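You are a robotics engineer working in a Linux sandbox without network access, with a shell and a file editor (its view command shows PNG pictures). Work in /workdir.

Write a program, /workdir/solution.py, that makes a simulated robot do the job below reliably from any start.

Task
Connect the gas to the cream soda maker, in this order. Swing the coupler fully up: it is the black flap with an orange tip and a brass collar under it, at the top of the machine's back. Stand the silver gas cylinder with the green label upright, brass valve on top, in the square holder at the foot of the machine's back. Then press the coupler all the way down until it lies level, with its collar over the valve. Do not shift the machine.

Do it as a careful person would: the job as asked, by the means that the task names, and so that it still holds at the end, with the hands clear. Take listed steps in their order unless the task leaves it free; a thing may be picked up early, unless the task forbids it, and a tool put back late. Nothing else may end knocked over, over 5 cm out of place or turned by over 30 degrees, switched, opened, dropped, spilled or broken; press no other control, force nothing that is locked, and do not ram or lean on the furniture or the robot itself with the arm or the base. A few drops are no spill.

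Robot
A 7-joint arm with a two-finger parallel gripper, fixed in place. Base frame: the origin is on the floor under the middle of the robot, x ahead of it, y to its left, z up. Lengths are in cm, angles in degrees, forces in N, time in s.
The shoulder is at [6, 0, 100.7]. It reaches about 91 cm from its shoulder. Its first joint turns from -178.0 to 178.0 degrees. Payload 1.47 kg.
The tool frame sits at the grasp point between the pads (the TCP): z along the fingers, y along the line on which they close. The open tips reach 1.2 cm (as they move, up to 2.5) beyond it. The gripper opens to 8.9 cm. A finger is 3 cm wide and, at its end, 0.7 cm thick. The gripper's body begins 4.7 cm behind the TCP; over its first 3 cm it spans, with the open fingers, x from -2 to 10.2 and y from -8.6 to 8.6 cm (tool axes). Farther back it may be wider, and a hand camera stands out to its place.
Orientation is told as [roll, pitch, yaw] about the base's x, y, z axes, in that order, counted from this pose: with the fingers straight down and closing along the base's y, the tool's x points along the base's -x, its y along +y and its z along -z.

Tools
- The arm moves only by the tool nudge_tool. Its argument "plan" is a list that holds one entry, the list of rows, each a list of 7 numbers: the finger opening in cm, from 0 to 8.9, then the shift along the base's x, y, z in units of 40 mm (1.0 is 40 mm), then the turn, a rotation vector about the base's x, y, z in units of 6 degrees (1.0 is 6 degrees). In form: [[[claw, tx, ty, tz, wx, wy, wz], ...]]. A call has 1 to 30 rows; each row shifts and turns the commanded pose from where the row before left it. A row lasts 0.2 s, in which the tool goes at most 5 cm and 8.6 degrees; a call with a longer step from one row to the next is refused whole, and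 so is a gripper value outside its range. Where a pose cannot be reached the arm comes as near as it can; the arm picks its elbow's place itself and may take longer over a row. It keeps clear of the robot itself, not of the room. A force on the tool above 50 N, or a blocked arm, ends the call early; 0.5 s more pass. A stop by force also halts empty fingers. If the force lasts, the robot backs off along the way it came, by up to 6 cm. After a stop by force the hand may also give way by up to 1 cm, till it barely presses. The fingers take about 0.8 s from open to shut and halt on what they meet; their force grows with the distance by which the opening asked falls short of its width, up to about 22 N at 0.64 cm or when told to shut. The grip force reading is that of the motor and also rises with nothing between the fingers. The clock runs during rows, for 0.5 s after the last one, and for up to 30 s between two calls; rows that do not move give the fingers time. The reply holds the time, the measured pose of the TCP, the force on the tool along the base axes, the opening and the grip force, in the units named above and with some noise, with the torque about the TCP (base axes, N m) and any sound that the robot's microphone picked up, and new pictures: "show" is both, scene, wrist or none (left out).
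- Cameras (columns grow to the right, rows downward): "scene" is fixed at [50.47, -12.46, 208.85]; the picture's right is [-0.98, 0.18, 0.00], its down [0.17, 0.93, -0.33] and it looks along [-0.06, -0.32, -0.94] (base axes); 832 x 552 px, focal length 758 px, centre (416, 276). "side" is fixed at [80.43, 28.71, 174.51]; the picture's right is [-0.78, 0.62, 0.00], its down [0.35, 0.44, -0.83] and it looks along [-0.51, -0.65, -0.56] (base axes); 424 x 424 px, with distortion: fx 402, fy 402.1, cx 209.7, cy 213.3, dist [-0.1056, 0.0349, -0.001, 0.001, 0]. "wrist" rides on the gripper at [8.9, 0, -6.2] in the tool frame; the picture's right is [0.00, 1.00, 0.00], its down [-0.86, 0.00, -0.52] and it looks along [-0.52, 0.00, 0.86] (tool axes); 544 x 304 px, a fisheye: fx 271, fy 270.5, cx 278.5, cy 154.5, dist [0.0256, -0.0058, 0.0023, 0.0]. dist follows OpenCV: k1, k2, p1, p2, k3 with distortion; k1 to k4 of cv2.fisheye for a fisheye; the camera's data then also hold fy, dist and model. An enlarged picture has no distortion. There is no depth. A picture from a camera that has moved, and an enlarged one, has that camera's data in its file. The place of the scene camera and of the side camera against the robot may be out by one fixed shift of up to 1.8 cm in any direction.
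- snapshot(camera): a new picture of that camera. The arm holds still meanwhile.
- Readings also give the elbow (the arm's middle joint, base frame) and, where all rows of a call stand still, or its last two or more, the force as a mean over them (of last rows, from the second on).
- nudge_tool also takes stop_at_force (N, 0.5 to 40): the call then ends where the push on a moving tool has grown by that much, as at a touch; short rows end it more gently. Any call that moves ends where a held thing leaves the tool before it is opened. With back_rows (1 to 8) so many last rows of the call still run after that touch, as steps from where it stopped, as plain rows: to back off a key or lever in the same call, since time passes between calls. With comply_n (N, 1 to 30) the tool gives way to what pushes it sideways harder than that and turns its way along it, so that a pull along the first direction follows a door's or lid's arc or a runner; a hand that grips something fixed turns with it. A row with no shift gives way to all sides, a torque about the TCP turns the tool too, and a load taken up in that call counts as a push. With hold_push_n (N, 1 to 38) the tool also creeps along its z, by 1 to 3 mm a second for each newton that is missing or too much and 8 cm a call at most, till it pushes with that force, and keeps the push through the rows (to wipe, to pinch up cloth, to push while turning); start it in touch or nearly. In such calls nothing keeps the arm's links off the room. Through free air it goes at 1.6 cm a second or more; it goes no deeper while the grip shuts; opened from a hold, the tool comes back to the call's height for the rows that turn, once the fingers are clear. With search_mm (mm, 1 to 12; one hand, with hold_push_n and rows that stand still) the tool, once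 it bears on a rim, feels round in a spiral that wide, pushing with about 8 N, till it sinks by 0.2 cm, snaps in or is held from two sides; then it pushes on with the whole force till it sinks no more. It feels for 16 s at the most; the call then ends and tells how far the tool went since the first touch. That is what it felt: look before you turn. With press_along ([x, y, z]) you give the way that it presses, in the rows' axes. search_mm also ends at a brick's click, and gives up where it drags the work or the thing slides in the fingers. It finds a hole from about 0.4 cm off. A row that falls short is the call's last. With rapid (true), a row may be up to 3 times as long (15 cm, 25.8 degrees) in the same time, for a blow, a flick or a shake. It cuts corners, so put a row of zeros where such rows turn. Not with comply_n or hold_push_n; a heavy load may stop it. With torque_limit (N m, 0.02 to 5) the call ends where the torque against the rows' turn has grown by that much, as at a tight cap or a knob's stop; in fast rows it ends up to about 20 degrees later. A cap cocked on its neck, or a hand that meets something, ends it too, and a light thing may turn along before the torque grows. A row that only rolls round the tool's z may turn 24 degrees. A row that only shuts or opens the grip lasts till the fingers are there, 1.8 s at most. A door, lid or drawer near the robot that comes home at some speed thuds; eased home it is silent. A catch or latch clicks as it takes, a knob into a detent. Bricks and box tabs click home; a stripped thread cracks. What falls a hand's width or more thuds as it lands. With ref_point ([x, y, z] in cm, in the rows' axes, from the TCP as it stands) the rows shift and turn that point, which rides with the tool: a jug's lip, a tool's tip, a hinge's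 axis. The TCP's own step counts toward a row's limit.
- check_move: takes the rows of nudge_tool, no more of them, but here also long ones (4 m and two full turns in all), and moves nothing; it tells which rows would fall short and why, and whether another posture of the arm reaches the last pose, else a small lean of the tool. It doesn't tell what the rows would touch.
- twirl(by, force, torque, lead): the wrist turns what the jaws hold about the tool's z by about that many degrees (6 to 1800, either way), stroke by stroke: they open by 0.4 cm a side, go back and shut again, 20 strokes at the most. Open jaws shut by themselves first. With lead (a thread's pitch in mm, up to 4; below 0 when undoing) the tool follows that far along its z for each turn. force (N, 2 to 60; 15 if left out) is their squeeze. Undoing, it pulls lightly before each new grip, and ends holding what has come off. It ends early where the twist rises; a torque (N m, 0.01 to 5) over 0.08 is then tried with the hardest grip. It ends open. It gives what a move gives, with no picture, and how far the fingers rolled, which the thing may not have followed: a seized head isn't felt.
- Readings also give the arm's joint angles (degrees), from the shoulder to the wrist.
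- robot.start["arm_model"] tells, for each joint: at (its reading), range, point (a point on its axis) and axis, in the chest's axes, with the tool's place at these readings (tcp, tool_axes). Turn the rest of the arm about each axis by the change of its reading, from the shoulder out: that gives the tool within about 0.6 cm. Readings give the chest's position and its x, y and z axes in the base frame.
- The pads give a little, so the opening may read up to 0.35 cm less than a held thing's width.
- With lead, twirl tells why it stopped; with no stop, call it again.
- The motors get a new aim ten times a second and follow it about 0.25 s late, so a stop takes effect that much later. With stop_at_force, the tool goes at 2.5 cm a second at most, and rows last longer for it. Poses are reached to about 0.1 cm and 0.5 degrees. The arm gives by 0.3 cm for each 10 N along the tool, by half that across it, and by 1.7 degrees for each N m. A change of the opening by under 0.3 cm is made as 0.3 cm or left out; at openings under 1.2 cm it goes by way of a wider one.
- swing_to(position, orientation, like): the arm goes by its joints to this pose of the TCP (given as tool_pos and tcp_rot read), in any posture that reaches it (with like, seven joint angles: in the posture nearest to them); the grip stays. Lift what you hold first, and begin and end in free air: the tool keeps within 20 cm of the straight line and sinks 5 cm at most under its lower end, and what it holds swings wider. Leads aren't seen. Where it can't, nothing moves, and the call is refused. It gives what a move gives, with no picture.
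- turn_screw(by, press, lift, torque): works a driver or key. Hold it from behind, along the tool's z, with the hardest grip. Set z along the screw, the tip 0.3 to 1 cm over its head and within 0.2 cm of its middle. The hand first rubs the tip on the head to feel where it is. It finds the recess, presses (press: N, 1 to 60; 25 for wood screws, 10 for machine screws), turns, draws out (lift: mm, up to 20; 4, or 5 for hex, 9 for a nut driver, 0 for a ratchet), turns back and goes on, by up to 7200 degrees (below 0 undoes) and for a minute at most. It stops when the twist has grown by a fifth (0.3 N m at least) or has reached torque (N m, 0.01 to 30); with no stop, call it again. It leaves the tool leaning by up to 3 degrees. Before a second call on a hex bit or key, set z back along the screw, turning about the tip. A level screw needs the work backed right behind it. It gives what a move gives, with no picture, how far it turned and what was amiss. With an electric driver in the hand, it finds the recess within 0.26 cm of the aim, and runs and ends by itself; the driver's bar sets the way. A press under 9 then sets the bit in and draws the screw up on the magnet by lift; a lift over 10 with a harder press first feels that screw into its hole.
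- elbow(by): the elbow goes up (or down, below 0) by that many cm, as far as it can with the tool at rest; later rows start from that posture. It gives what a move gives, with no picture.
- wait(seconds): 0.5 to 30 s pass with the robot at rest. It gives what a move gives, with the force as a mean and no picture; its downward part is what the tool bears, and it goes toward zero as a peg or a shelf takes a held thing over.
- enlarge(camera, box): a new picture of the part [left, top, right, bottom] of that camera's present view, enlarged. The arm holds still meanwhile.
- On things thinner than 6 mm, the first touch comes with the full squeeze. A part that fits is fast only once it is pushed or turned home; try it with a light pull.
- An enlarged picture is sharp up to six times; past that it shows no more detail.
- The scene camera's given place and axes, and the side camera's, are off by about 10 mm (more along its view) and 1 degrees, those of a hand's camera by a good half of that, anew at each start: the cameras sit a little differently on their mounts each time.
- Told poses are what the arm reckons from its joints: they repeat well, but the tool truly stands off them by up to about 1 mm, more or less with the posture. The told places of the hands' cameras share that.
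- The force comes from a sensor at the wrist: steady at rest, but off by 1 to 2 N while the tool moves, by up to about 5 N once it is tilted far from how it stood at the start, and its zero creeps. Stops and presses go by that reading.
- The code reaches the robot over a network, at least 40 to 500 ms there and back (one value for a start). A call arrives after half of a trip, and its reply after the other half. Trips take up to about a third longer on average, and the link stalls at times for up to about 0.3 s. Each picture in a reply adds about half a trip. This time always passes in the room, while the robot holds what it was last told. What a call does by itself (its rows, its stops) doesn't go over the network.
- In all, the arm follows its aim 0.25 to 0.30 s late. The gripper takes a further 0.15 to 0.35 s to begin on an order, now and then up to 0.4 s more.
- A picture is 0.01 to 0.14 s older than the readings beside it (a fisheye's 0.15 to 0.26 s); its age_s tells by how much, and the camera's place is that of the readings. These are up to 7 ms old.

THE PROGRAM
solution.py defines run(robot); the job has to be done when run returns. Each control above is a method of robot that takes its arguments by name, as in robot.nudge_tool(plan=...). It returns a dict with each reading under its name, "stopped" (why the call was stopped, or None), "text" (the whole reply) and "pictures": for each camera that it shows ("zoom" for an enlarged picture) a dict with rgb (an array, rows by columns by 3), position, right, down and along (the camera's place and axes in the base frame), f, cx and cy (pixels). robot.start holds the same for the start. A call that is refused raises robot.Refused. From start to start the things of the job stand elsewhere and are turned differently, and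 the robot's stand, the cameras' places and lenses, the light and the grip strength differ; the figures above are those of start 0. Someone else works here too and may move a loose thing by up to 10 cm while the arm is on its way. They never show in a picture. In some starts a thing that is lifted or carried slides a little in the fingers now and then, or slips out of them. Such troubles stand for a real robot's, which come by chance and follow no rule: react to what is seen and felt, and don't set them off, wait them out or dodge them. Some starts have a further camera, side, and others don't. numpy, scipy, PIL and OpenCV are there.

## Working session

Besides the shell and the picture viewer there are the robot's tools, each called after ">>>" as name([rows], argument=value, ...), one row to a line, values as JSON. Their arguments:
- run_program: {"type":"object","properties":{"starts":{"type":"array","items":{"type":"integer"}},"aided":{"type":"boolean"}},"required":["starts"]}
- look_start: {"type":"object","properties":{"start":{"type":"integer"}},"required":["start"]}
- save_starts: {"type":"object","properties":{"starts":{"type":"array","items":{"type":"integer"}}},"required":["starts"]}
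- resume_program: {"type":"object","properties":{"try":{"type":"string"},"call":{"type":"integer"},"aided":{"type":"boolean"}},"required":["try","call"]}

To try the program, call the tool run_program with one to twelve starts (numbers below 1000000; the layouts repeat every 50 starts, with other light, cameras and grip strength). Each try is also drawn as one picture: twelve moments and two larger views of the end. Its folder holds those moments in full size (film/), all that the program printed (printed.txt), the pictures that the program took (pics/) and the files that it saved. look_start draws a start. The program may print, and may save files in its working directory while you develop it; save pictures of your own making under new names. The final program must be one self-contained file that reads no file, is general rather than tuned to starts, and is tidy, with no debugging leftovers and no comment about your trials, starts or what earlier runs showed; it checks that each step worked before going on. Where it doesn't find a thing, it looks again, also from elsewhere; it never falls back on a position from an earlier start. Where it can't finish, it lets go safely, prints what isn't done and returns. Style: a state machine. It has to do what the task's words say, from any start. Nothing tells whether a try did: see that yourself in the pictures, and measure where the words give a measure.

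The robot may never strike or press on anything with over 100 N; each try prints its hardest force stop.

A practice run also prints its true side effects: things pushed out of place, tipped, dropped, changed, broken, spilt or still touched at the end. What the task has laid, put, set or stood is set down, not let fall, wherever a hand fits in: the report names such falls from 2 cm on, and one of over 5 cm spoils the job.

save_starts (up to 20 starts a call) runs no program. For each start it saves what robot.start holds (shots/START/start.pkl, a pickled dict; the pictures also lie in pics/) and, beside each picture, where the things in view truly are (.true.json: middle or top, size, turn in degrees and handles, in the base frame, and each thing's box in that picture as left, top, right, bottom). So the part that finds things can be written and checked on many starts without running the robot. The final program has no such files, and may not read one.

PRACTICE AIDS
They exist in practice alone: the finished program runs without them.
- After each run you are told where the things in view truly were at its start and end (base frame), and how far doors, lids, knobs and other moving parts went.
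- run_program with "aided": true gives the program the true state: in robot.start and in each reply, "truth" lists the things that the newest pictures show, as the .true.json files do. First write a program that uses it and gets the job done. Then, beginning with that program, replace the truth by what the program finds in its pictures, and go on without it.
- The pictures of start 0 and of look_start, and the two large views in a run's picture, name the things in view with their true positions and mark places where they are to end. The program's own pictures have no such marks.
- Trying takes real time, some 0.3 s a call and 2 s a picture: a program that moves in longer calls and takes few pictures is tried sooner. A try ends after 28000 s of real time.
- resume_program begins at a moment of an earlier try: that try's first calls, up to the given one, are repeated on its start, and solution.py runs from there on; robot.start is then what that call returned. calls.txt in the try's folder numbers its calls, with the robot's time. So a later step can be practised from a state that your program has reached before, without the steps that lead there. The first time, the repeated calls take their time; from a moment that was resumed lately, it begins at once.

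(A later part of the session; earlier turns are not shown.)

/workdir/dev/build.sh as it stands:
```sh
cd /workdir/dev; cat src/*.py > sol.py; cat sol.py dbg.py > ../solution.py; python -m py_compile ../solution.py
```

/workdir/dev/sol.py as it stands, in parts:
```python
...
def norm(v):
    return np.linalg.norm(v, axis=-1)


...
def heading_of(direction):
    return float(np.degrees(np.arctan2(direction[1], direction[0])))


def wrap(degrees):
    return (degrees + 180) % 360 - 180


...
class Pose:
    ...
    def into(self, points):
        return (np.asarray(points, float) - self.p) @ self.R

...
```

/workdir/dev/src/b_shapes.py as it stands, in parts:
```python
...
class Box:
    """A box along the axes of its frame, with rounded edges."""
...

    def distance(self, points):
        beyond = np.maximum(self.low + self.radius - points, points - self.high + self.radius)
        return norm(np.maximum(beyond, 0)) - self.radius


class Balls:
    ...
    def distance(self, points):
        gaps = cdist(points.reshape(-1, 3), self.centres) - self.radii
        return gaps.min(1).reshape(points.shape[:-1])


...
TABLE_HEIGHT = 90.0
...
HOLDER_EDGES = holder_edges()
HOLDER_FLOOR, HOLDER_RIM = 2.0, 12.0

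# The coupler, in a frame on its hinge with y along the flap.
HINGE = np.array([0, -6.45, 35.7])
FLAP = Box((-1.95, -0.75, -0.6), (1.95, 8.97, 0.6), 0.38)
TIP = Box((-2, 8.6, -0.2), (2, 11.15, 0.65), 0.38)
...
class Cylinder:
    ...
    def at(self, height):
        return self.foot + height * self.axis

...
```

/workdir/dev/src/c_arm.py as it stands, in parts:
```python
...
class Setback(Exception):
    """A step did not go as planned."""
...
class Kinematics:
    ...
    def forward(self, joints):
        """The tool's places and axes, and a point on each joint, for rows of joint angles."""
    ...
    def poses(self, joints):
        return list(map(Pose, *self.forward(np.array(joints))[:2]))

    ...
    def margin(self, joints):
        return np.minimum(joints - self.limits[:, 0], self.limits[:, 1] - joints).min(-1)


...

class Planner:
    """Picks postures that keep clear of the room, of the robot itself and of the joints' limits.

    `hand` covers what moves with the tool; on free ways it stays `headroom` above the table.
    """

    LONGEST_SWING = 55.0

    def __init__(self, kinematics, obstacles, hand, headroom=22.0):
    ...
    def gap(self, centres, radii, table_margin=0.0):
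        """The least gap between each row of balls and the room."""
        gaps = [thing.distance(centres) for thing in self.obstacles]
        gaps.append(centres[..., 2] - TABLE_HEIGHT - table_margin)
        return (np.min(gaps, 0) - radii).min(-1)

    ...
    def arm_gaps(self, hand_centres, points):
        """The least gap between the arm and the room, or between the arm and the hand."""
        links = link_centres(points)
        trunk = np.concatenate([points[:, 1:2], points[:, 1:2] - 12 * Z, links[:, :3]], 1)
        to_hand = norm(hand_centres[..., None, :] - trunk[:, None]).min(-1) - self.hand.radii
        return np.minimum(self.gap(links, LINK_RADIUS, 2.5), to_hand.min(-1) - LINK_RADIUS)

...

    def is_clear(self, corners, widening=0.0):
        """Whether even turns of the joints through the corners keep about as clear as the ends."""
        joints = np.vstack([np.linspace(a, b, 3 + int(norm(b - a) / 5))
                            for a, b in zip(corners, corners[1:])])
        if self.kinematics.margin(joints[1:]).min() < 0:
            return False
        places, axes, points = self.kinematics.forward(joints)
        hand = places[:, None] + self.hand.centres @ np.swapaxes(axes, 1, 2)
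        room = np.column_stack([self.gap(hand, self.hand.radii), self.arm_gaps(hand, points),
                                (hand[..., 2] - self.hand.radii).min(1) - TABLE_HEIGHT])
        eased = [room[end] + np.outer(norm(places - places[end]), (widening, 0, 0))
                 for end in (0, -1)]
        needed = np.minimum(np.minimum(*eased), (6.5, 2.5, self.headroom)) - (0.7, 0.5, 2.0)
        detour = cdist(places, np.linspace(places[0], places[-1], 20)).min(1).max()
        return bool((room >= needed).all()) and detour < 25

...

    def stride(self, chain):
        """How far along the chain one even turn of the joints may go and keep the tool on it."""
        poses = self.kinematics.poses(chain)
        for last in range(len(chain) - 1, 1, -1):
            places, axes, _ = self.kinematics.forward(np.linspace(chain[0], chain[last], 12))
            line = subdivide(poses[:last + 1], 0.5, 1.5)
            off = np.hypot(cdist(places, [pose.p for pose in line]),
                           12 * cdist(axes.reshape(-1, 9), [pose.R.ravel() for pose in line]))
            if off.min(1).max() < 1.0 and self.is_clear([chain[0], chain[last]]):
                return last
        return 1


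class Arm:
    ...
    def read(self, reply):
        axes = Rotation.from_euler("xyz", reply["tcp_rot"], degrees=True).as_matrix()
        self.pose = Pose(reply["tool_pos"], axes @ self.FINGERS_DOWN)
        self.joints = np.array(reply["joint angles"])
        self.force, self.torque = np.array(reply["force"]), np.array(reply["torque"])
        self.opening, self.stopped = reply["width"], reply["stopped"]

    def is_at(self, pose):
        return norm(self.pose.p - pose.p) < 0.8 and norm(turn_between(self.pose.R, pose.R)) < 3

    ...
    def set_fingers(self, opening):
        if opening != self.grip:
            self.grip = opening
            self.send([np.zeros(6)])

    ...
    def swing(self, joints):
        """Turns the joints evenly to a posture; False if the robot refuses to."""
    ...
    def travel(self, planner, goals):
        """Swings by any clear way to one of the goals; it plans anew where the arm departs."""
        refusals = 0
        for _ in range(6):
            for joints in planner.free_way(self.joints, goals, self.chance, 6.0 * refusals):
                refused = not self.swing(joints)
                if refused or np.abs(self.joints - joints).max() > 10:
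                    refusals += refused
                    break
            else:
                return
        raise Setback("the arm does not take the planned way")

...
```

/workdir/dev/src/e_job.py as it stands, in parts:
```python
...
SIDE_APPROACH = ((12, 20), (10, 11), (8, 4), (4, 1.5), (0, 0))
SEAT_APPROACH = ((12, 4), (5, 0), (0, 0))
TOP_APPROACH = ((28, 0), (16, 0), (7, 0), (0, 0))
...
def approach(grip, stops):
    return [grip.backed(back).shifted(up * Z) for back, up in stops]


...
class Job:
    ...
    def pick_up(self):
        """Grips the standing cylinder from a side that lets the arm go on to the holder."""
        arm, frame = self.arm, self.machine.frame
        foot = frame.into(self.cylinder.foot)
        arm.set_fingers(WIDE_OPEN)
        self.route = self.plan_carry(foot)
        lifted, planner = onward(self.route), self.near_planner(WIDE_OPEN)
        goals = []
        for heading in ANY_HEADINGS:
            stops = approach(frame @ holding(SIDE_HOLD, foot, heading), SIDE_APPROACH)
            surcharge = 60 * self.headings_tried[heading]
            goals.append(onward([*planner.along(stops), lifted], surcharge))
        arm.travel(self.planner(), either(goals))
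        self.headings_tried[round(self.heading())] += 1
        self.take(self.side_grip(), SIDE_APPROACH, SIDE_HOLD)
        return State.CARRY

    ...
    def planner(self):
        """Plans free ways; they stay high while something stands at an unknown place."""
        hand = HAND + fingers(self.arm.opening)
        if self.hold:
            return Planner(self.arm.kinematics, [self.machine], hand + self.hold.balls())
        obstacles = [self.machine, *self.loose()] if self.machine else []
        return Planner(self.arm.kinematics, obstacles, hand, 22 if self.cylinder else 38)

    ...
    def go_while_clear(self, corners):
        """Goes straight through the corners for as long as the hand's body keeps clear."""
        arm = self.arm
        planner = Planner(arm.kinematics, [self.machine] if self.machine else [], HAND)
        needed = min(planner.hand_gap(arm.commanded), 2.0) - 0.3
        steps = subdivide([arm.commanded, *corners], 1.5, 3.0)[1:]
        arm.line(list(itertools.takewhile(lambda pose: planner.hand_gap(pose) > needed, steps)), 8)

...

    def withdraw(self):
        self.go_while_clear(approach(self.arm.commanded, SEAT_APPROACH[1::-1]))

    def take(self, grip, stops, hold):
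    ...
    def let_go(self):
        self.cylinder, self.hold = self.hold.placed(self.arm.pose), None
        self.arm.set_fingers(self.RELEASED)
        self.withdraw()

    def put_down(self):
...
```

```bash
cd /workdir/dev; python - <<'EOF'
s=open('src/c_arm.py').read()
a=s.index("    def is_clear(self, corners"); b=s.index("    def stride(")
s=s[:a]+'''    def room(self, joints):
        """For each posture: the tool's place; the hand's gap, the arm's gap, the hand's height."""
        places, axes, points = self.kinematics.forward(joints)
        hand = places[:, None] + self.hand.centres @ np.swapaxes(axes, 1, 2)
        height = (hand[..., 2] - self.hand.radii).min(1) - TABLE_HEIGHT
        gaps = self.gap(hand, self.hand.radii), self.arm_gaps(hand, points)
        return places, np.column_stack([*gaps, height])

    def corridor(self, ends, widening=0.0):
        """A rule that tells how far the joints may turn evenly from one posture toward another.

        It asks for as much room as there is at the ends, and for more with the distance from them.
        """
        end_places, end_room = self.room(ends)
        lines = np.linspace(end_places[0], end_places[1:], 15).reshape(-1, 3)
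        least_margin = min(self.kinematics.margin(ends).min(), 3) - 0.1

        def reach(start, target):
            joints = np.linspace(start, target, 3 + int(norm(target - start) / 4))
            places, room = self.room(joints)
            away = cdist(places, end_places)
            eased = end_room + widening * np.dstack([away, cdist(joints, ends) / 6, 0 * away])
            needed = np.minimum(eased.min(1), (6.5, 2.5, self.headroom)) - (0.7, 0.5, 2.0)
            clear = (room >= needed).all(1) & (cdist(places, lines).min(1) < 25)
            clear &= self.kinematics.margin(joints) >= least_margin
            return target if clear[1:].all() else joints[max(clear[1:].argmin() - 1, 0)]

        return reach

    def free_way(self, start, goals, chance, shunned):
        """Postures that lead from `start` to one of the cheaper goals, by no shunned posture."""
        picked = []
        for goal in goals.joints[np.argsort(goals.cost + 0.7 * norm(goals.joints - start))]:
            if len(picked) < 16 and all(norm(goal - other) > 35 for other in picked):
                picked.append(goal)
        if not picked:
            raise Setback("the place is out of the arm's reach")
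        reach = self.corridor(np.array([start, *picked]), widening=0.15)
        for corners in connections(start, picked, reach, chance):
            way = [joints for a, b in zip(corners, corners[1:]) for joints in
                   np.linspace(a, b, 2 + int(np.abs(b - a).max() / self.LONGEST_SWING))[1:]]
            if all(norm(way[0] - joints) > 15 for joints in shunned):
                return way
        raise Setback("there is no clear way for the arm")

'''+s[b:]
s=s.replace('''            if off.min(1).max() < 1.0 and self.is_clear([chain[0], chain[last]]):
                return last
''','''            if off.min(1).max() < 1.0:
                start, end = ends = np.array([chain[0], chain[last]])
                if self.corridor(ends)(start, end) is end:
                    return last
''')
s=s.replace('''class Planner:''','''def connections(start, goals, reach, chance):
    """Ways from the start to the goals, the first ones first, by random trees that grow to meet."""

    def grow(tree, target):
        branch = tree[norm(np.array([branch[-1] for branch in tree]) - target).argmin()]
        tree.append([*branch, reach(branch[-1], target)])
        return tree[-1][-1]

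    def shortened(way):
        if len(way) <= 2:
            return way
        skip = next(k for k in reversed(range(1, len(way)))
                    if k == 1 or reach(way[0], way[k]) is way[k])
        return [way[0], *shortened(way[skip:])]

    forth, back = [[start]], []
    for round_ in range(1200):
        if round_ % 40 == 0 and round_ // 40 < len(goals):
            goal = goals[round_ // 40]
            back.append([goal])
            if reach(start, goal) is goal:
                yield [start, goal]
        first, second = (forth, back) if round_ % 2 else (back, forth)
        near = first[chance.integers(len(first))][-1]
        tip = grow(first, near + chance.normal(0, chance.uniform(8, 30), 7))
        if grow(second, tip) is tip:
            yield shortened(forth[-1] + back[-1][-2::-1])


class Planner:''')
a=s.index("        refusals = 0\n"); b=s.index('        raise Setback("the arm does not take the planned way")')
s=s[:a]+'''        refused = []
        for _ in range(6):
            for joints in planner.free_way(self.joints, goals, self.chance, refused):
                if not self.swing(joints):
                    refused.append(joints)
                if np.abs(self.joints - joints).max() > 10:
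                    break
            else:
                if self.is_at(*self.kinematics.poses([joints])):
                    return
'''+s[b:]
s=s.replace("if all(norm(way[0] - joints) > 15 for joints in shunned):","if not shunned or cdist(way, shunned).min() > 15:")
open('src/c_arm.py','w').write(s)

s=open('src/b_shapes.py').read()
s=s.replace('''HOLDER_FLOOR, HOLDER_RIM = 2.0, 12.0
''','''HOLDER_FLOOR, HOLDER_RIM = 2.0, 12.0

# The arm works on its own side of the machine, and keeps out of whatever stands beyond it.
FAR_SIDE = Box((17, -70, 0), (90, 70, 45), 1.0)
''')
s=s.replace('''    def distance(self, points):
        return np.min([box.distance(at.into(points)) for at, box in self.solids], 0)
''','''    def distance(self, points):
        solids = [*self.solids, (self.frame, FAR_SIDE)]
        return np.min([box.distance(at.into(points)) for at, box in solids], 0)
''')
open('src/b_shapes.py','w').write(s)

s=open('src/e_job.py').read()
s=s.replace("SEAT_APPROACH = ((12, 4), (5, 0), (0, 0))","SEAT_APPROACH = ((7, 10), (6, 0), (0, 0))")
s=s.replace('''    def withdraw(self):
        self.go_while_clear(approach(self.arm.commanded, SEAT_APPROACH[1::-1]))
''','''    def withdraw(self, stops=((6, 0), (12, 3))):
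        self.go_while_clear(approach(self.arm.commanded, stops))
''')
s=s.replace('''        self.arm.set_fingers(self.RELEASED)
        self.withdraw()
''','''        self.arm.set_fingers(self.RELEASED)
        self.withdraw(SEAT_APPROACH[1::-1])
''')
s=s.replace('''            surcharge = 60 * self.headings_tried[heading]
''','''            surcharge = abs(wrap(heading - outward)) + 150 * self.headings_tried[heading]
''')
s=s.replace('''        goals = []
''','''        outward, goals = heading_of(foot - frame.into(arm.kinematics.shoulder)), []
''')
open('src/e_job.py','w').write(s)
EOF
bash build.sh; export OMP_NUM_THREADS=1; (timeout 560 python fake.py 1 25 > f1.txt 2>&1 & timeout 560 python fake.py 2 25 > f2.txt 2>&1; wait); cat f1.txt f2.txt | cut -c1-260
```

```text
OK   (65, -60, 35, -19, -15, None) calls 44 swung 515 8s [-90] []
OK   (65, -57, 16, -1, -24, None) calls 52 swung 700 8s [-10] []
OK   (-25, -66, 19, -28, -25, None) calls 46 swung 506 11s [-100] []
OK   (65, -53, 14, -15, 0, None) calls 47 swung 580 5s [-90] []
OK   (110, -53, 24, -25, -29, None) calls 51 swung 734 7s [-110] []
OK   (110, -66, 27, -13, -18, None) calls 51 swung 580 5s [-50] []
OK   (20, -55, 36, -10, -25, None) calls 47 swung 487 10s [-40] []
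OK   (-25, -51, 23, -14, -8, None) calls 45 swung 531 7s [-80] []
OK   (-25, -51, 29, -1, -28, None) calls 51 swung 563 9s [-10] []
OK   (-25, -50, 37, -16, -25, None) calls 48 swung 606 8s [-60] []
OK   (110, -55, 31, 0, -25, None) calls 52 swung 766 5s [-10] []
OK   (-25, -64, 28, -31, -18, None) calls 46 swung 537 10s [-100] []
OK   (20, -60, 26, -36, -11, None) calls 46 swung 538 11s [-120] []
OK   (110, -49, 35, -26, -8, None) calls 52 swung 705 6s [-120] []
OK   (110, -61, 16, -6, -28, None) calls 53 swung 731 6s [-30] []
OK   (20, -60, 4, -25, -20, None) calls 46 swung 535 8s [-100] []
OK   (110, -55, 18, -18, -4, None) calls 52 swung 743 5s [-110] []
OK   (-25, -55, 34, -22, -15, None) calls 45 swung 531 8s [-100] []
FAIL (110, -63, 6, -26, -8, None) calls 45 swung 623 37s [-110] ['Setback in PICK_UP: there is no clear way for the arm', 'Setback in PICK_UP: there is no clear way for the arm', 'Setback in PICK_UP: there is no clear way for the arm']
OK   (-25, -54, 8, -20, -20, None) calls 45 swung 499 9s [-90] []
OK   (65, -59, 26, -21, -19, None) calls 46 swung 542 8s [-100] []
OK   (110, -61, 8, -28, -25, None) calls 57 swung 804 6s [-120] []
OK   (-25, -62, 25, -34, -17, None) calls 46 swung 540 10s [-110] []
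OK   (20, -64, 9, -14, -7, None) calls 45 swung 479 8s [-80] []
OK   (110, -52, 23, -31, -1, None) calls 55 swung 839 5s [-10] []
OK   (110, -62, 34, -33, -13, None) calls 52 swung 798 7s [-90] []
OK   (20, -53, 11, -35, -25, None) calls 46 swung 534 9s [-130] []
OK   (20, -57, 9, -18, -11, None) calls 46 swung 558 7s [-80] []
OK   (110, -60, 28, -19, -28, None) calls 50 swung 776 6s [-60] []
OK   (20, -58, 37, -33, -27, None) calls 46 swung 498 11s [-50] []
OK   (20, -50, 29, -19, -16, None) calls 45 swung 503 9s [-80] []
OK   (110, -50, 27, -13, -27, None) calls 52 swung 663 6s [-70] []
OK   (65, -66, 5, -20, 0, None) calls 46 swung 553 5s [-70] []
OK   (110, -52, 19, -28, -28, None) calls 53 swung 763 6s [-110] []
OK   (65, -65, 26, -32, -34, None) calls 51 swung 685 11s [-100] []
OK   (110, -66, 21, -15, -13, None) calls 49 swung 701 5s [-70] []
OK   (110, -58, 39, -36, -24, None) calls 49 swung 695 7s [-80] []
OK   (65, -62, 4, 0, -31, None) calls 53 swung 721 8s [-20] []
OK   (110, -59, 16, -35, -21, None) calls 53 swung 701 7s [-130] []
OK   (110, -58, 4, -31, -27, None) calls 54 swung 782 5s [-120] []
OK   (20, -59, 15, -9, -25, None) calls 48 swung 567 10s [-40] []
OK   (110, -64, 25, -29, -19, None) calls 58 swung 746 6s [-80] ['rows fell short [-1.8 -2.7 46.8] [  86.5   32.6  -29.1   29.3 -126.8  -44.9  149.6]', 'Setback in LIFT_COUPLER: the hand was held up (it fell short)']
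OK   (110, -54, 38, -35, 0, None) calls 52 swung 818 7s [-130] []
OK   (110, -67, 13, -17, -6, None) calls 51 swung 675 4s [-20] []
OK   (110, -51, 24, 6, -33, None) calls 56 swung 783 5s [-10] []
OK   (20, -57, 31, -29, -15, None) calls 46 swung 530 11s [-110] []
FAIL (110, -62, 8, -37, -3, None) calls 35 swung 274 19s [] ["Setback in PICK_UP: the place is out of the arm's reach", "Setback in PICK_UP: the place is out of the arm's reach", "Setback in PICK_UP: the place is out of the arm's reach"]
OK   (110, -64, 13, -16, -6, None) calls 53 swung 690 5s [-20] []
OK   (110, -55, 17, -5, -31, None) calls 55 swung 814 6s [-30] []
OK   (110, -56, 27, -26, -29, None) calls 53 swung 733 7s [-90] []
```

```bash
cd /workdir/dev; ls -la . src; wc -l src/*.py; cat src/a_geometry.py src/b_shapes.py
```

```text
.:
total 30396
drwxr-xr-x 4 agent agent     4096 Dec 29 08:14 .
drwxr-xr-x 8 agent agent     4096 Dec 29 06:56 ..
-rw-r--r-- 1 agent agent  2987131 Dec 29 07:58 a.png
-rw-r--r-- 1 agent agent  4641249 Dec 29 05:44 b.png
-rw-r--r-- 1 agent agent      112 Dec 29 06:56 build.sh
-rw-r--r-- 1 agent agent  2423149 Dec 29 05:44 c.png
-rw-r--r-- 1 agent agent     1202 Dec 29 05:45 common.py
-rw-r--r-- 1 agent agent     4102 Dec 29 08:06 dbg.py
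-rw-r--r-- 1 agent agent     1231 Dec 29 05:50 e1.py
-rw-r--r-- 1 agent agent     1831 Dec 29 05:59 e2.py
-rw-r--r-- 1 agent agent     2882 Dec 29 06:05 e3.py
-rw-r--r-- 1 agent agent      821 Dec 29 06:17 e4.py
-rw-r--r-- 1 agent agent     1085 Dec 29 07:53 e5.py
-rw-r--r-- 1 agent agent     1836 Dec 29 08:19 f1.txt
-rw-r--r-- 1 agent agent     1982 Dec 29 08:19 f2.txt
-rw-r--r-- 1 agent agent     1054 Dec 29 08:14 f3.py
-rw-r--r-- 1 agent agent     3991 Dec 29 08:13 fake.py
-rw-r--r-- 1 agent agent     6180 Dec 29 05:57 fitmodel.py
-rw-r--r-- 1 agent agent      922 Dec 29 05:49 k1.py
-rw-r--r-- 1 agent agent      814 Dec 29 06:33 k2.py
-rw-r--r-- 1 agent agent      786 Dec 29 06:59 k3.py
-rw-r--r-- 1 agent agent      940 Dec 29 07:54 k4.py
-rw-r--r-- 1 agent agent      732 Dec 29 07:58 k5.py
-rw-r--r-- 1 agent agent      663 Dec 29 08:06 lg.py
-rw-r--r-- 1 agent agent 20775699 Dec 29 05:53 m5.pkl
-rw-r--r-- 1 agent agent     1161 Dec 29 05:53 ov.py
-rw-r--r-- 1 agent agent      430 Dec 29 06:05 push.py
-rw-r--r-- 1 agent agent    72152 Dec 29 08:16 sol.py
drwxr-xr-x 2 agent agent     4096 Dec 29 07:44 src
drwxr-xr-x 2 agent agent     4096 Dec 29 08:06 src_old
-rw-r--r-- 1 agent agent     1356 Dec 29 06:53 t1.py
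-rw-r--r-- 1 agent agent     1012 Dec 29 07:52 t2.py
-rw-r--r-- 1 agent agent      602 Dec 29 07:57 t3.py
-rw-r--r-- 1 agent agent      619 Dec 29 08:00 t4.py
-rw-r--r-- 1 agent agent      940 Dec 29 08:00 t5.py
-rw-r--r-- 1 agent agent    29116 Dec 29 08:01 t5_0.pkl
-rw-r--r-- 1 agent agent    29116 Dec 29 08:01 t5_1.pkl
-rw-r--r-- 1 agent agent     1472 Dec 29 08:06 t6.py
-rw-r--r-- 1 agent agent      442 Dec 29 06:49 v1.py
-rw-r--r-- 1 agent agent      494 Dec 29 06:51 v2.py
-rw-r--r-- 1 agent agent     3613 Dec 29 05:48 xlib.py

src:
total 84
drwxr-xr-x 2 agent agent  4096 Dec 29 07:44 .
drwxr-xr-x 4 agent agent  4096 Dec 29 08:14 ..
-rw-r--r-- 1 agent agent  3883 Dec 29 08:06 a_geometry.py
-rw-r--r-- 1 agent agent 10873 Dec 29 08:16 b_shapes.py
-rw-r--r-- 1 agent agent 16199 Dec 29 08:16 c_arm.py
-rw-r--r-- 1 agent agent 18811 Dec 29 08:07 d_vision.py
-rw-r--r-- 1 agent agent 22386 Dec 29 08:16 e_job.py
  120 src/a_geometry.py
  249 src/b_shapes.py
  345 src/c_arm.py
  385 src/d_vision.py
  501 src/e_job.py
 1600 total
"""Connects the gas cylinder to the cream soda maker.

The machine and the cylinder are found by fitting their outlines to camera pictures; the same fit
calibrates the cameras. A state machine then swings the coupler up with the closed fingers, stands
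the cylinder in the holder and presses the coupler home, checking each step before the next.

Lengths are in cm, angles in degrees and forces in N. The machine frame has its origin on the table
under the middle of the holder, x along the coupler's hinge, y out of the machine's back and z up.
"""
import itertools
from collections import Counter, namedtuple
from enum import Enum, auto

import cv2
import numpy as np
from scipy.spatial.distance import cdist
from scipy.spatial.transform import Rotation

# ------------------------------------------------------------------------------------------------
# Geometry
# ------------------------------------------------------------------------------------------------

X, Y, Z = np.eye(3)


def norm(v):
    return np.linalg.norm(v, axis=-1)


def dot(a, b):
    return np.sum(a * b, axis=-1)


def unit(v):
    return v / np.maximum(norm(v), 1e-9)[..., None]


def apply(matrix, v):
    return np.einsum("...ij,...j->...i", matrix, v)


def turn(axis, degrees=1.0):
    """Rotation matrices for the rotation vectors axis * degrees."""
    vectors = np.asarray(axis, float) * np.asarray(degrees, float)[..., None]
    matrices = Rotation.from_rotvec(vectors.reshape(-1, 3), degrees=True).as_matrix()
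    return matrices.reshape(vectors.shape + (3,))


def turn_between(a, b):
    """The rotation vector that takes orientation a to orientation b."""
    return Rotation.from_matrix(b @ a.T).as_rotvec(degrees=True)


def angle_about(axis, a, b):
    """The angle about the axis that brings direction a round to direction b."""
    sine, cosine = dot(axis, np.cross(a, b)), dot(a, b) - dot(a, axis) * dot(b, axis)
    return np.degrees(np.arctan2(sine, cosine))


def tilt_of(axis):
    return float(np.degrees(np.arccos(np.clip(axis[2], -1, 1))))


def heading_of(direction):
    return float(np.degrees(np.arctan2(direction[1], direction[0])))


def wrap(degrees):
    return (degrees + 180) % 360 - 180


def grid(*ranges):
    return np.stack(np.meshgrid(*ranges, indexing="ij"), -1).reshape(-1, len(ranges))


def aim(heading, dip=0.0, roll=0.0):
    """Tool axes with the fingers along a heading, dipped below the level, the camera on top."""
    return turn(Z, heading) @ turn(Y, dip) @ np.column_stack([Z, -Y, X]) @ turn(Z, roll)


class Pose:
    """A place p with axes R. It maps points and other poses out of its own frame."""

    def __init__(self, p, R=np.eye(3)):
        self.p, self.R = np.asarray(p, float), R

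    def __matmul__(self, other):
        return Pose(self.out(other.p), self.R @ other.R)

    def out(self, points):
        return np.asarray(points, float) @ self.R.T + self.p

    def into(self, points):
        return (np.asarray(points, float) - self.p) @ self.R

    def inverse(self):
        return Pose(-self.p @ self.R, self.R.T)

    def shifted(self, shift):
        return Pose(self.p + shift, self.R)

    def backed(self, distance):
        return self.shifted(-distance * self.R[:, 2])

    def steps_to(self, goal, step, angle):
        """Evenly spaced poses on the straight way to the goal, the goal included."""
        shift, spin = goal.p - self.p, turn_between(self.R, goal.R)
        count = max(1, int(np.ceil(max(norm(shift) / step, norm(spin) / angle))))
        return [Pose(self.p + shift * k / count, turn(spin, k / count) @ self.R)
                for k in range(1, count + 1)]


def subdivide(corners, step, angle):
    """Closely spaced poses from the first corner through all the others."""
    steps = list(corners[:1])
    for pose in corners[1:]:
        steps += steps[-1].steps_to(pose, step, angle)
    return steps


# ------------------------------------------------------------------------------------------------
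# Shapes of the machine, the cylinder and the hand
# ------------------------------------------------------------------------------------------------

class Edges:
    """Samples of an outline: places, directions along and across it, and whether each one shows.

    Where `sign` is set, the picture is brighter (+1) or darker (-1) on the side `across` points to.
    """

    def __init__(self, points, along, across, shown=True, sign=0.0):
        self.points, self.along, self.across = np.broadcast_arrays(points, along, across)
        self.shown = np.broadcast_to(shown, self.points.shape[:-1])
        self.sign = np.broadcast_to(sign, self.points.shape[:-1])

    @staticmethod
    def line(start, end, across, sign=0.0):
        start, end = np.array(start, float), np.array(end, float)
        share = np.linspace(0.06, 0.94, int(norm(end - start) / 0.7))[:, None]
        return Edges(start + share * (end - start), unit(end - start), across, True, sign)

    @staticmethod
    def join(parts):
        vectors = [np.concatenate([getattr(part, name) for part in parts], -2)
                   for name in ("points", "along", "across")]
        flags = [np.concatenate([getattr(part, name) for part in parts], -1)
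                 for name in ("shown", "sign")]
        return Edges(*vectors, *flags)

    @staticmethod
    def stack(parts):
        return Edges(*map(np.stack, zip(*(part.fields() for part in parts))))

    def fields(self):
        return self.points, self.along, self.across, self.shown, self.sign

    def picked(self, index):
        return Edges(*(field[index] for field in self.fields()))

    def placed(self, pose):
        return Edges(pose.out(self.points), self.along @ pose.R.T, self.across @ pose.R.T,
                     self.shown, self.sign)


class Box:
    """A box along the axes of its frame, with rounded edges."""

    def __init__(self, low, high, radius=0.0, sign=0.0):
        self.low, self.high = np.array(low, float), np.array(high, float)
        self.radius, self.sign = radius, sign
        middle, half = (self.low + self.high) / 2, (self.high - self.low) / 2 - radius
        rows = []
        for k, first, second in itertools.product(range(3), (-1, 1), (-1, 1)):
            along, a, b = np.roll(np.eye(3), -k, axis=0) * [[1], [first], [second]]
            count = int(2 * half[k] / 0.7)
            rows += [(middle + half * (a + b + along * ((2 * i + 1) / count - 1)), along, a, b)
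                     for i in range(count)]
        self.core, self.along, self.face_a, self.face_b = np.swapaxes(rows, 0, 1)

    def outline(self, eye):
        across = unit(np.cross(self.along, eye - self.core))
        across *= np.sign(dot(across, self.face_a + self.face_b))[:, None]
        shown = (dot(across, self.face_a) >= 0) & (dot(across, self.face_b) >= 0)
        return Edges(self.core + self.radius * across, self.along, across, shown, self.sign)

    def hides(self, eye, points):
        inset = 0.05 + 0.3 * self.radius
        rays = points - eye + 1e-9
        a, b = (self.low + inset - eye) / rays, (self.high - inset - eye) / rays
        enters, leaves = np.minimum(a, b).max(-1), np.maximum(a, b).min(-1)
        return (enters < leaves) & (enters < 1) & (leaves > 0)

    def distance(self, points):
        beyond = np.maximum(self.low + self.radius - points, points - self.high + self.radius)
        return norm(np.maximum(beyond, 0)) - self.radius


class Balls:
    """A solid that is covered by balls, each given as x, y, z and radius."""

    def __init__(self, rows):
        self.rows = np.array(rows, float)
        self.centres, self.radii = self.rows[:, :3], self.rows[:, 3]

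    def __add__(self, other):
        return Balls(np.vstack([self.rows, other.rows]))

    def placed(self, pose):
        return Balls(np.column_stack([pose.out(self.centres), self.radii]))

    def hides(self, eye, points):
        rays, offsets = points - eye, self.centres - eye
        depth = unit(rays) @ offsets.T
        hit = dot(offsets, offsets) - depth ** 2 < self.radii ** 2
        return (hit & (depth > 0) & (depth < norm(rays)[..., None])).any(-1)

    def distance(self, points):
        gaps = cdist(points.reshape(-1, 3), self.centres) - self.radii
        return gaps.min(1).reshape(points.shape[:-1])


class Lathe:
    """A turned shape: pieces of wall ((height, radius) at both ends, samples) and rims."""

    def __init__(self, walls, rims):
        rows = [(h0 + s * (h1 - h0), r0 + s * (r1 - r0), (r1 - r0) / (h1 - h0), side)
                for (h0, r0), (h1, r1), count in walls
                for s in np.linspace(0.08, 0.92, count) for side in (-1, 1)]
        self.walls, self.rims = np.array(rows).T, rims

    def outline(self, eye, foot, axis):
        """The outline from the eye; foot and axis may hold many placings at once."""
        foot, axis = (v[..., None, :] for v in np.broadcast_arrays(foot, axis))
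        rise = dot(eye - foot, axis)
        offset = eye - foot - rise[..., None] * axis
        near, distance = unit(offset), np.maximum(norm(offset), 1e-6)
        side = np.cross(axis, near)
        height, radius, slope, hand = self.walls
        cosine = (radius + slope * (rise - height)) / distance
        sine = hand * np.sqrt(np.maximum(1 - cosine ** 2, 0))
        out = near * cosine[..., None] + side * sine[..., None]
        parts = [Edges(foot + axis * height[:, None] + out * radius[:, None],
                       unit(axis + out * slope[:, None]), out, np.abs(cosine) < 0.95)]
        for height, radius, facing, steepness in self.rims:
            arc = np.linspace(-1.2, 1.2, 7)[:, None]
            out = facing * (near * np.cos(arc) + side * np.sin(arc))
            parts.append(Edges(foot + axis * height + out * radius, np.cross(axis, out), out,
                               rise - height > steepness * distance))
        return Edges.join(parts)


def holder_edges():
    lines = [Edges.line((x, 4.5, 2), (x, 4.5, 12), X * np.sign(x)) for x in (-4.55, 4.55)]
    for x, y, z, sign in ((4.55, 4.5, 12, 0), (3.8, 3.75, 12, 1), (4.55, 4.5, 2, -1)):
        lines += [Edges.line((-x, -3, z), (-x, y, z), -X, sign),
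                  Edges.line((x, -3, z), (x, y, z), X, sign),
                  Edges.line((-x, y, z), (x, y, z), Y, sign)]
    return Edges.join(lines)


# The worktop, and the camera mast on the robot's own stand, in the base frame.
TABLE_HEIGHT = 90.0
MAST = Balls([(-10.5, 15.5, z, 2.6) for z in range(80, 146, 3)] + [(-7, 20, 153, 10)])

# The machine's body, in the machine frame.
PLATE = Box((-6.9, -19.35, 0), (6.9, 5.4, 2), 0.6, sign=1)
COLUMN = Box((-5.47, -6.97, 0), (5.47, -3.98, 34), 1.3)
HEAD = Box((-5.5, -17.45, 29.4), (5.5, -3.95, 35), 1.95)
NOZZLE = Box((-3.5, -19.5, 25.5), (3.5, -9, 30), 0.5)
BUTTON = Box((-2, -14.4, 34), (2, -10.4, 35.8), 0.5)
WALLS = (Box((-4.55, -4, 2), (-3.8, 4.5, 12)), Box((3.8, -4, 2), (4.55, 4.5, 12)),
         Box((-4.55, 3.75, 2), (4.55, 4.5, 12)))
HOLDER_EDGES = holder_edges()
HOLDER_FLOOR, HOLDER_RIM = 2.0, 12.0

# The arm works on its own side of the machine, and keeps out of whatever stands beyond it.
FAR_SIDE = Box((17, -70, 0), (90, 70, 45), 1.0)

# The coupler, in a frame on its hinge with y along the flap.
HINGE = np.array([0, -6.45, 35.7])
FLAP = Box((-1.95, -0.75, -0.6), (1.95, 8.97, 0.6), 0.38)
TIP = Box((-2, 8.6, -0.2), (2, 11.15, 0.65), 0.38)
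COLLAR = Lathe([((-4.55, 2.45), (-1.2, 2.45), 5)], [(-4.55, 2.45, 1, -np.inf)])
COLLAR_BOX = Box((-2.45, 3.95, -4.55), (2.45, 8.85, 0), 1.2)
COLLAR_AT = np.array([0, 6.4, 0])
COUPLER_SHUT, COUPLER_OPEN = -3.0, 110.0

# The gas cylinder, from its foot up.
RADIUS, SHOULDER, NECK, LENGTH, VALVE_RADIUS = 3.0, 23.7, 27.0, 30.0, 1.06
VALVE_MIDDLE = 29.0
CYLINDER = Lathe(
    [((0, RADIUS), (12, RADIUS), 6), ((12, RADIUS), (SHOULDER, RADIUS), 12),
     ((SHOULDER, RADIUS), (NECK, 1.13), 6), ((NECK, VALVE_RADIUS), (LENGTH, VALVE_RADIUS), 4)],
    [(LENGTH, VALVE_RADIUS, -1, -np.inf), (NECK, VALVE_RADIUS, 1, -np.inf),
     (SHOULDER, RADIUS, -1, 1.8), (0, RADIUS, 1, 0)])

# The arm, and the hand in the tool frame.
LINK_RADIUS = 7.5
WIDE_OPEN = 8.9
HAND_CAMERA = np.array([8.9, 0, -6.2])
HAND = Balls([(0, -2.2, -9.5, 4.3), (0, 2.2, -9.5, 4.3), (0, -2, -13, 4.5), (0, 2, -13, 4.5),
              (8.8, 0, -7.5, 3.2), (7, 0, -12, 3), (4.5, 0, -16, 3),
              (0, 0, -17, 5), (0, 0, -21, 5), (0, 0, -25, 5.5)])


def fingers(opening):
    rows = ((0.3, 0.8, 1.7), (0.8, -1.3, 1.9), (1.6, -3.6, 2.1), (1.9, -6.2, 2.4))
    return Balls([(0, side * (opening / 2 + y), z, r) for y, z, r in rows for side in (-1, 1)])


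class Machine:
    """The soda maker as it stands: x, y, z, yaw and the coupler's angle."""

    def __init__(self, state):
        self.state = np.array(state, float)
        self.frame = Pose(self.state[:3], turn(Z, self.state[3]))
        self.angle = self.state[4]
        self.coupler = self.frame @ Pose(HINGE, turn(X, self.angle))
        self.solids = [(self.frame, box) for box in (PLATE, COLUMN, HEAD, NOZZLE, BUTTON, *WALLS)]
        self.solids += [(self.coupler, box) for box in (FLAP, TIP, COLLAR_BOX)]

    def with_angle(self, angle):
        return Machine([*self.state[:4], angle])

    def body_outline(self, eye):
        eye = self.frame.into(eye)
        parts = [box.outline(eye) for box in (PLATE, COLUMN, HEAD)] + [HOLDER_EDGES]
        return Edges.join(parts).placed(self.frame)

    def coupler_outline(self, eye):
        eye = self.coupler.into(eye)
        parts = [FLAP.outline(eye), TIP.outline(eye), COLLAR.outline(eye, COLLAR_AT, Z)]
        return Edges.join(parts).placed(self.coupler)

    def outline(self, eye):
        return Edges.join([self.body_outline(eye), self.coupler_outline(eye)])

    def hides(self, eye, points):
        return np.any([box.hides(at.into(eye), at.into(points)) for at, box in self.solids], 0)

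    def distance(self, points):
        solids = [*self.solids, (self.frame, FAR_SIDE)]
        return np.min([box.distance(at.into(points)) for at, box in solids], 0)


class Cylinder:
    """The gas cylinder: the middle of its foot, and the direction to its valve."""

    def __init__(self, foot, axis=Z):
        self.foot, self.axis = np.asarray(foot, float), np.asarray(axis, float)

    @property
    def lies(self):
        return tilt_of(self.axis) > 45

    def at(self, height):
        return self.foot + height * self.axis

    def placed(self, pose):
        return Cylinder(pose.out(self.foot), pose.R @ self.axis)

    def outline(self, eye):
        return CYLINDER.outline(eye, self.foot, self.axis)

    def balls(self):
        rows = [(h, RADIUS + 0.2) for h in np.linspace(2.5, SHOULDER - 0.7, 10)] + [(28.5, 1.7)]
        return Balls([(*self.at(height), radius) for height, radius in rows])
```

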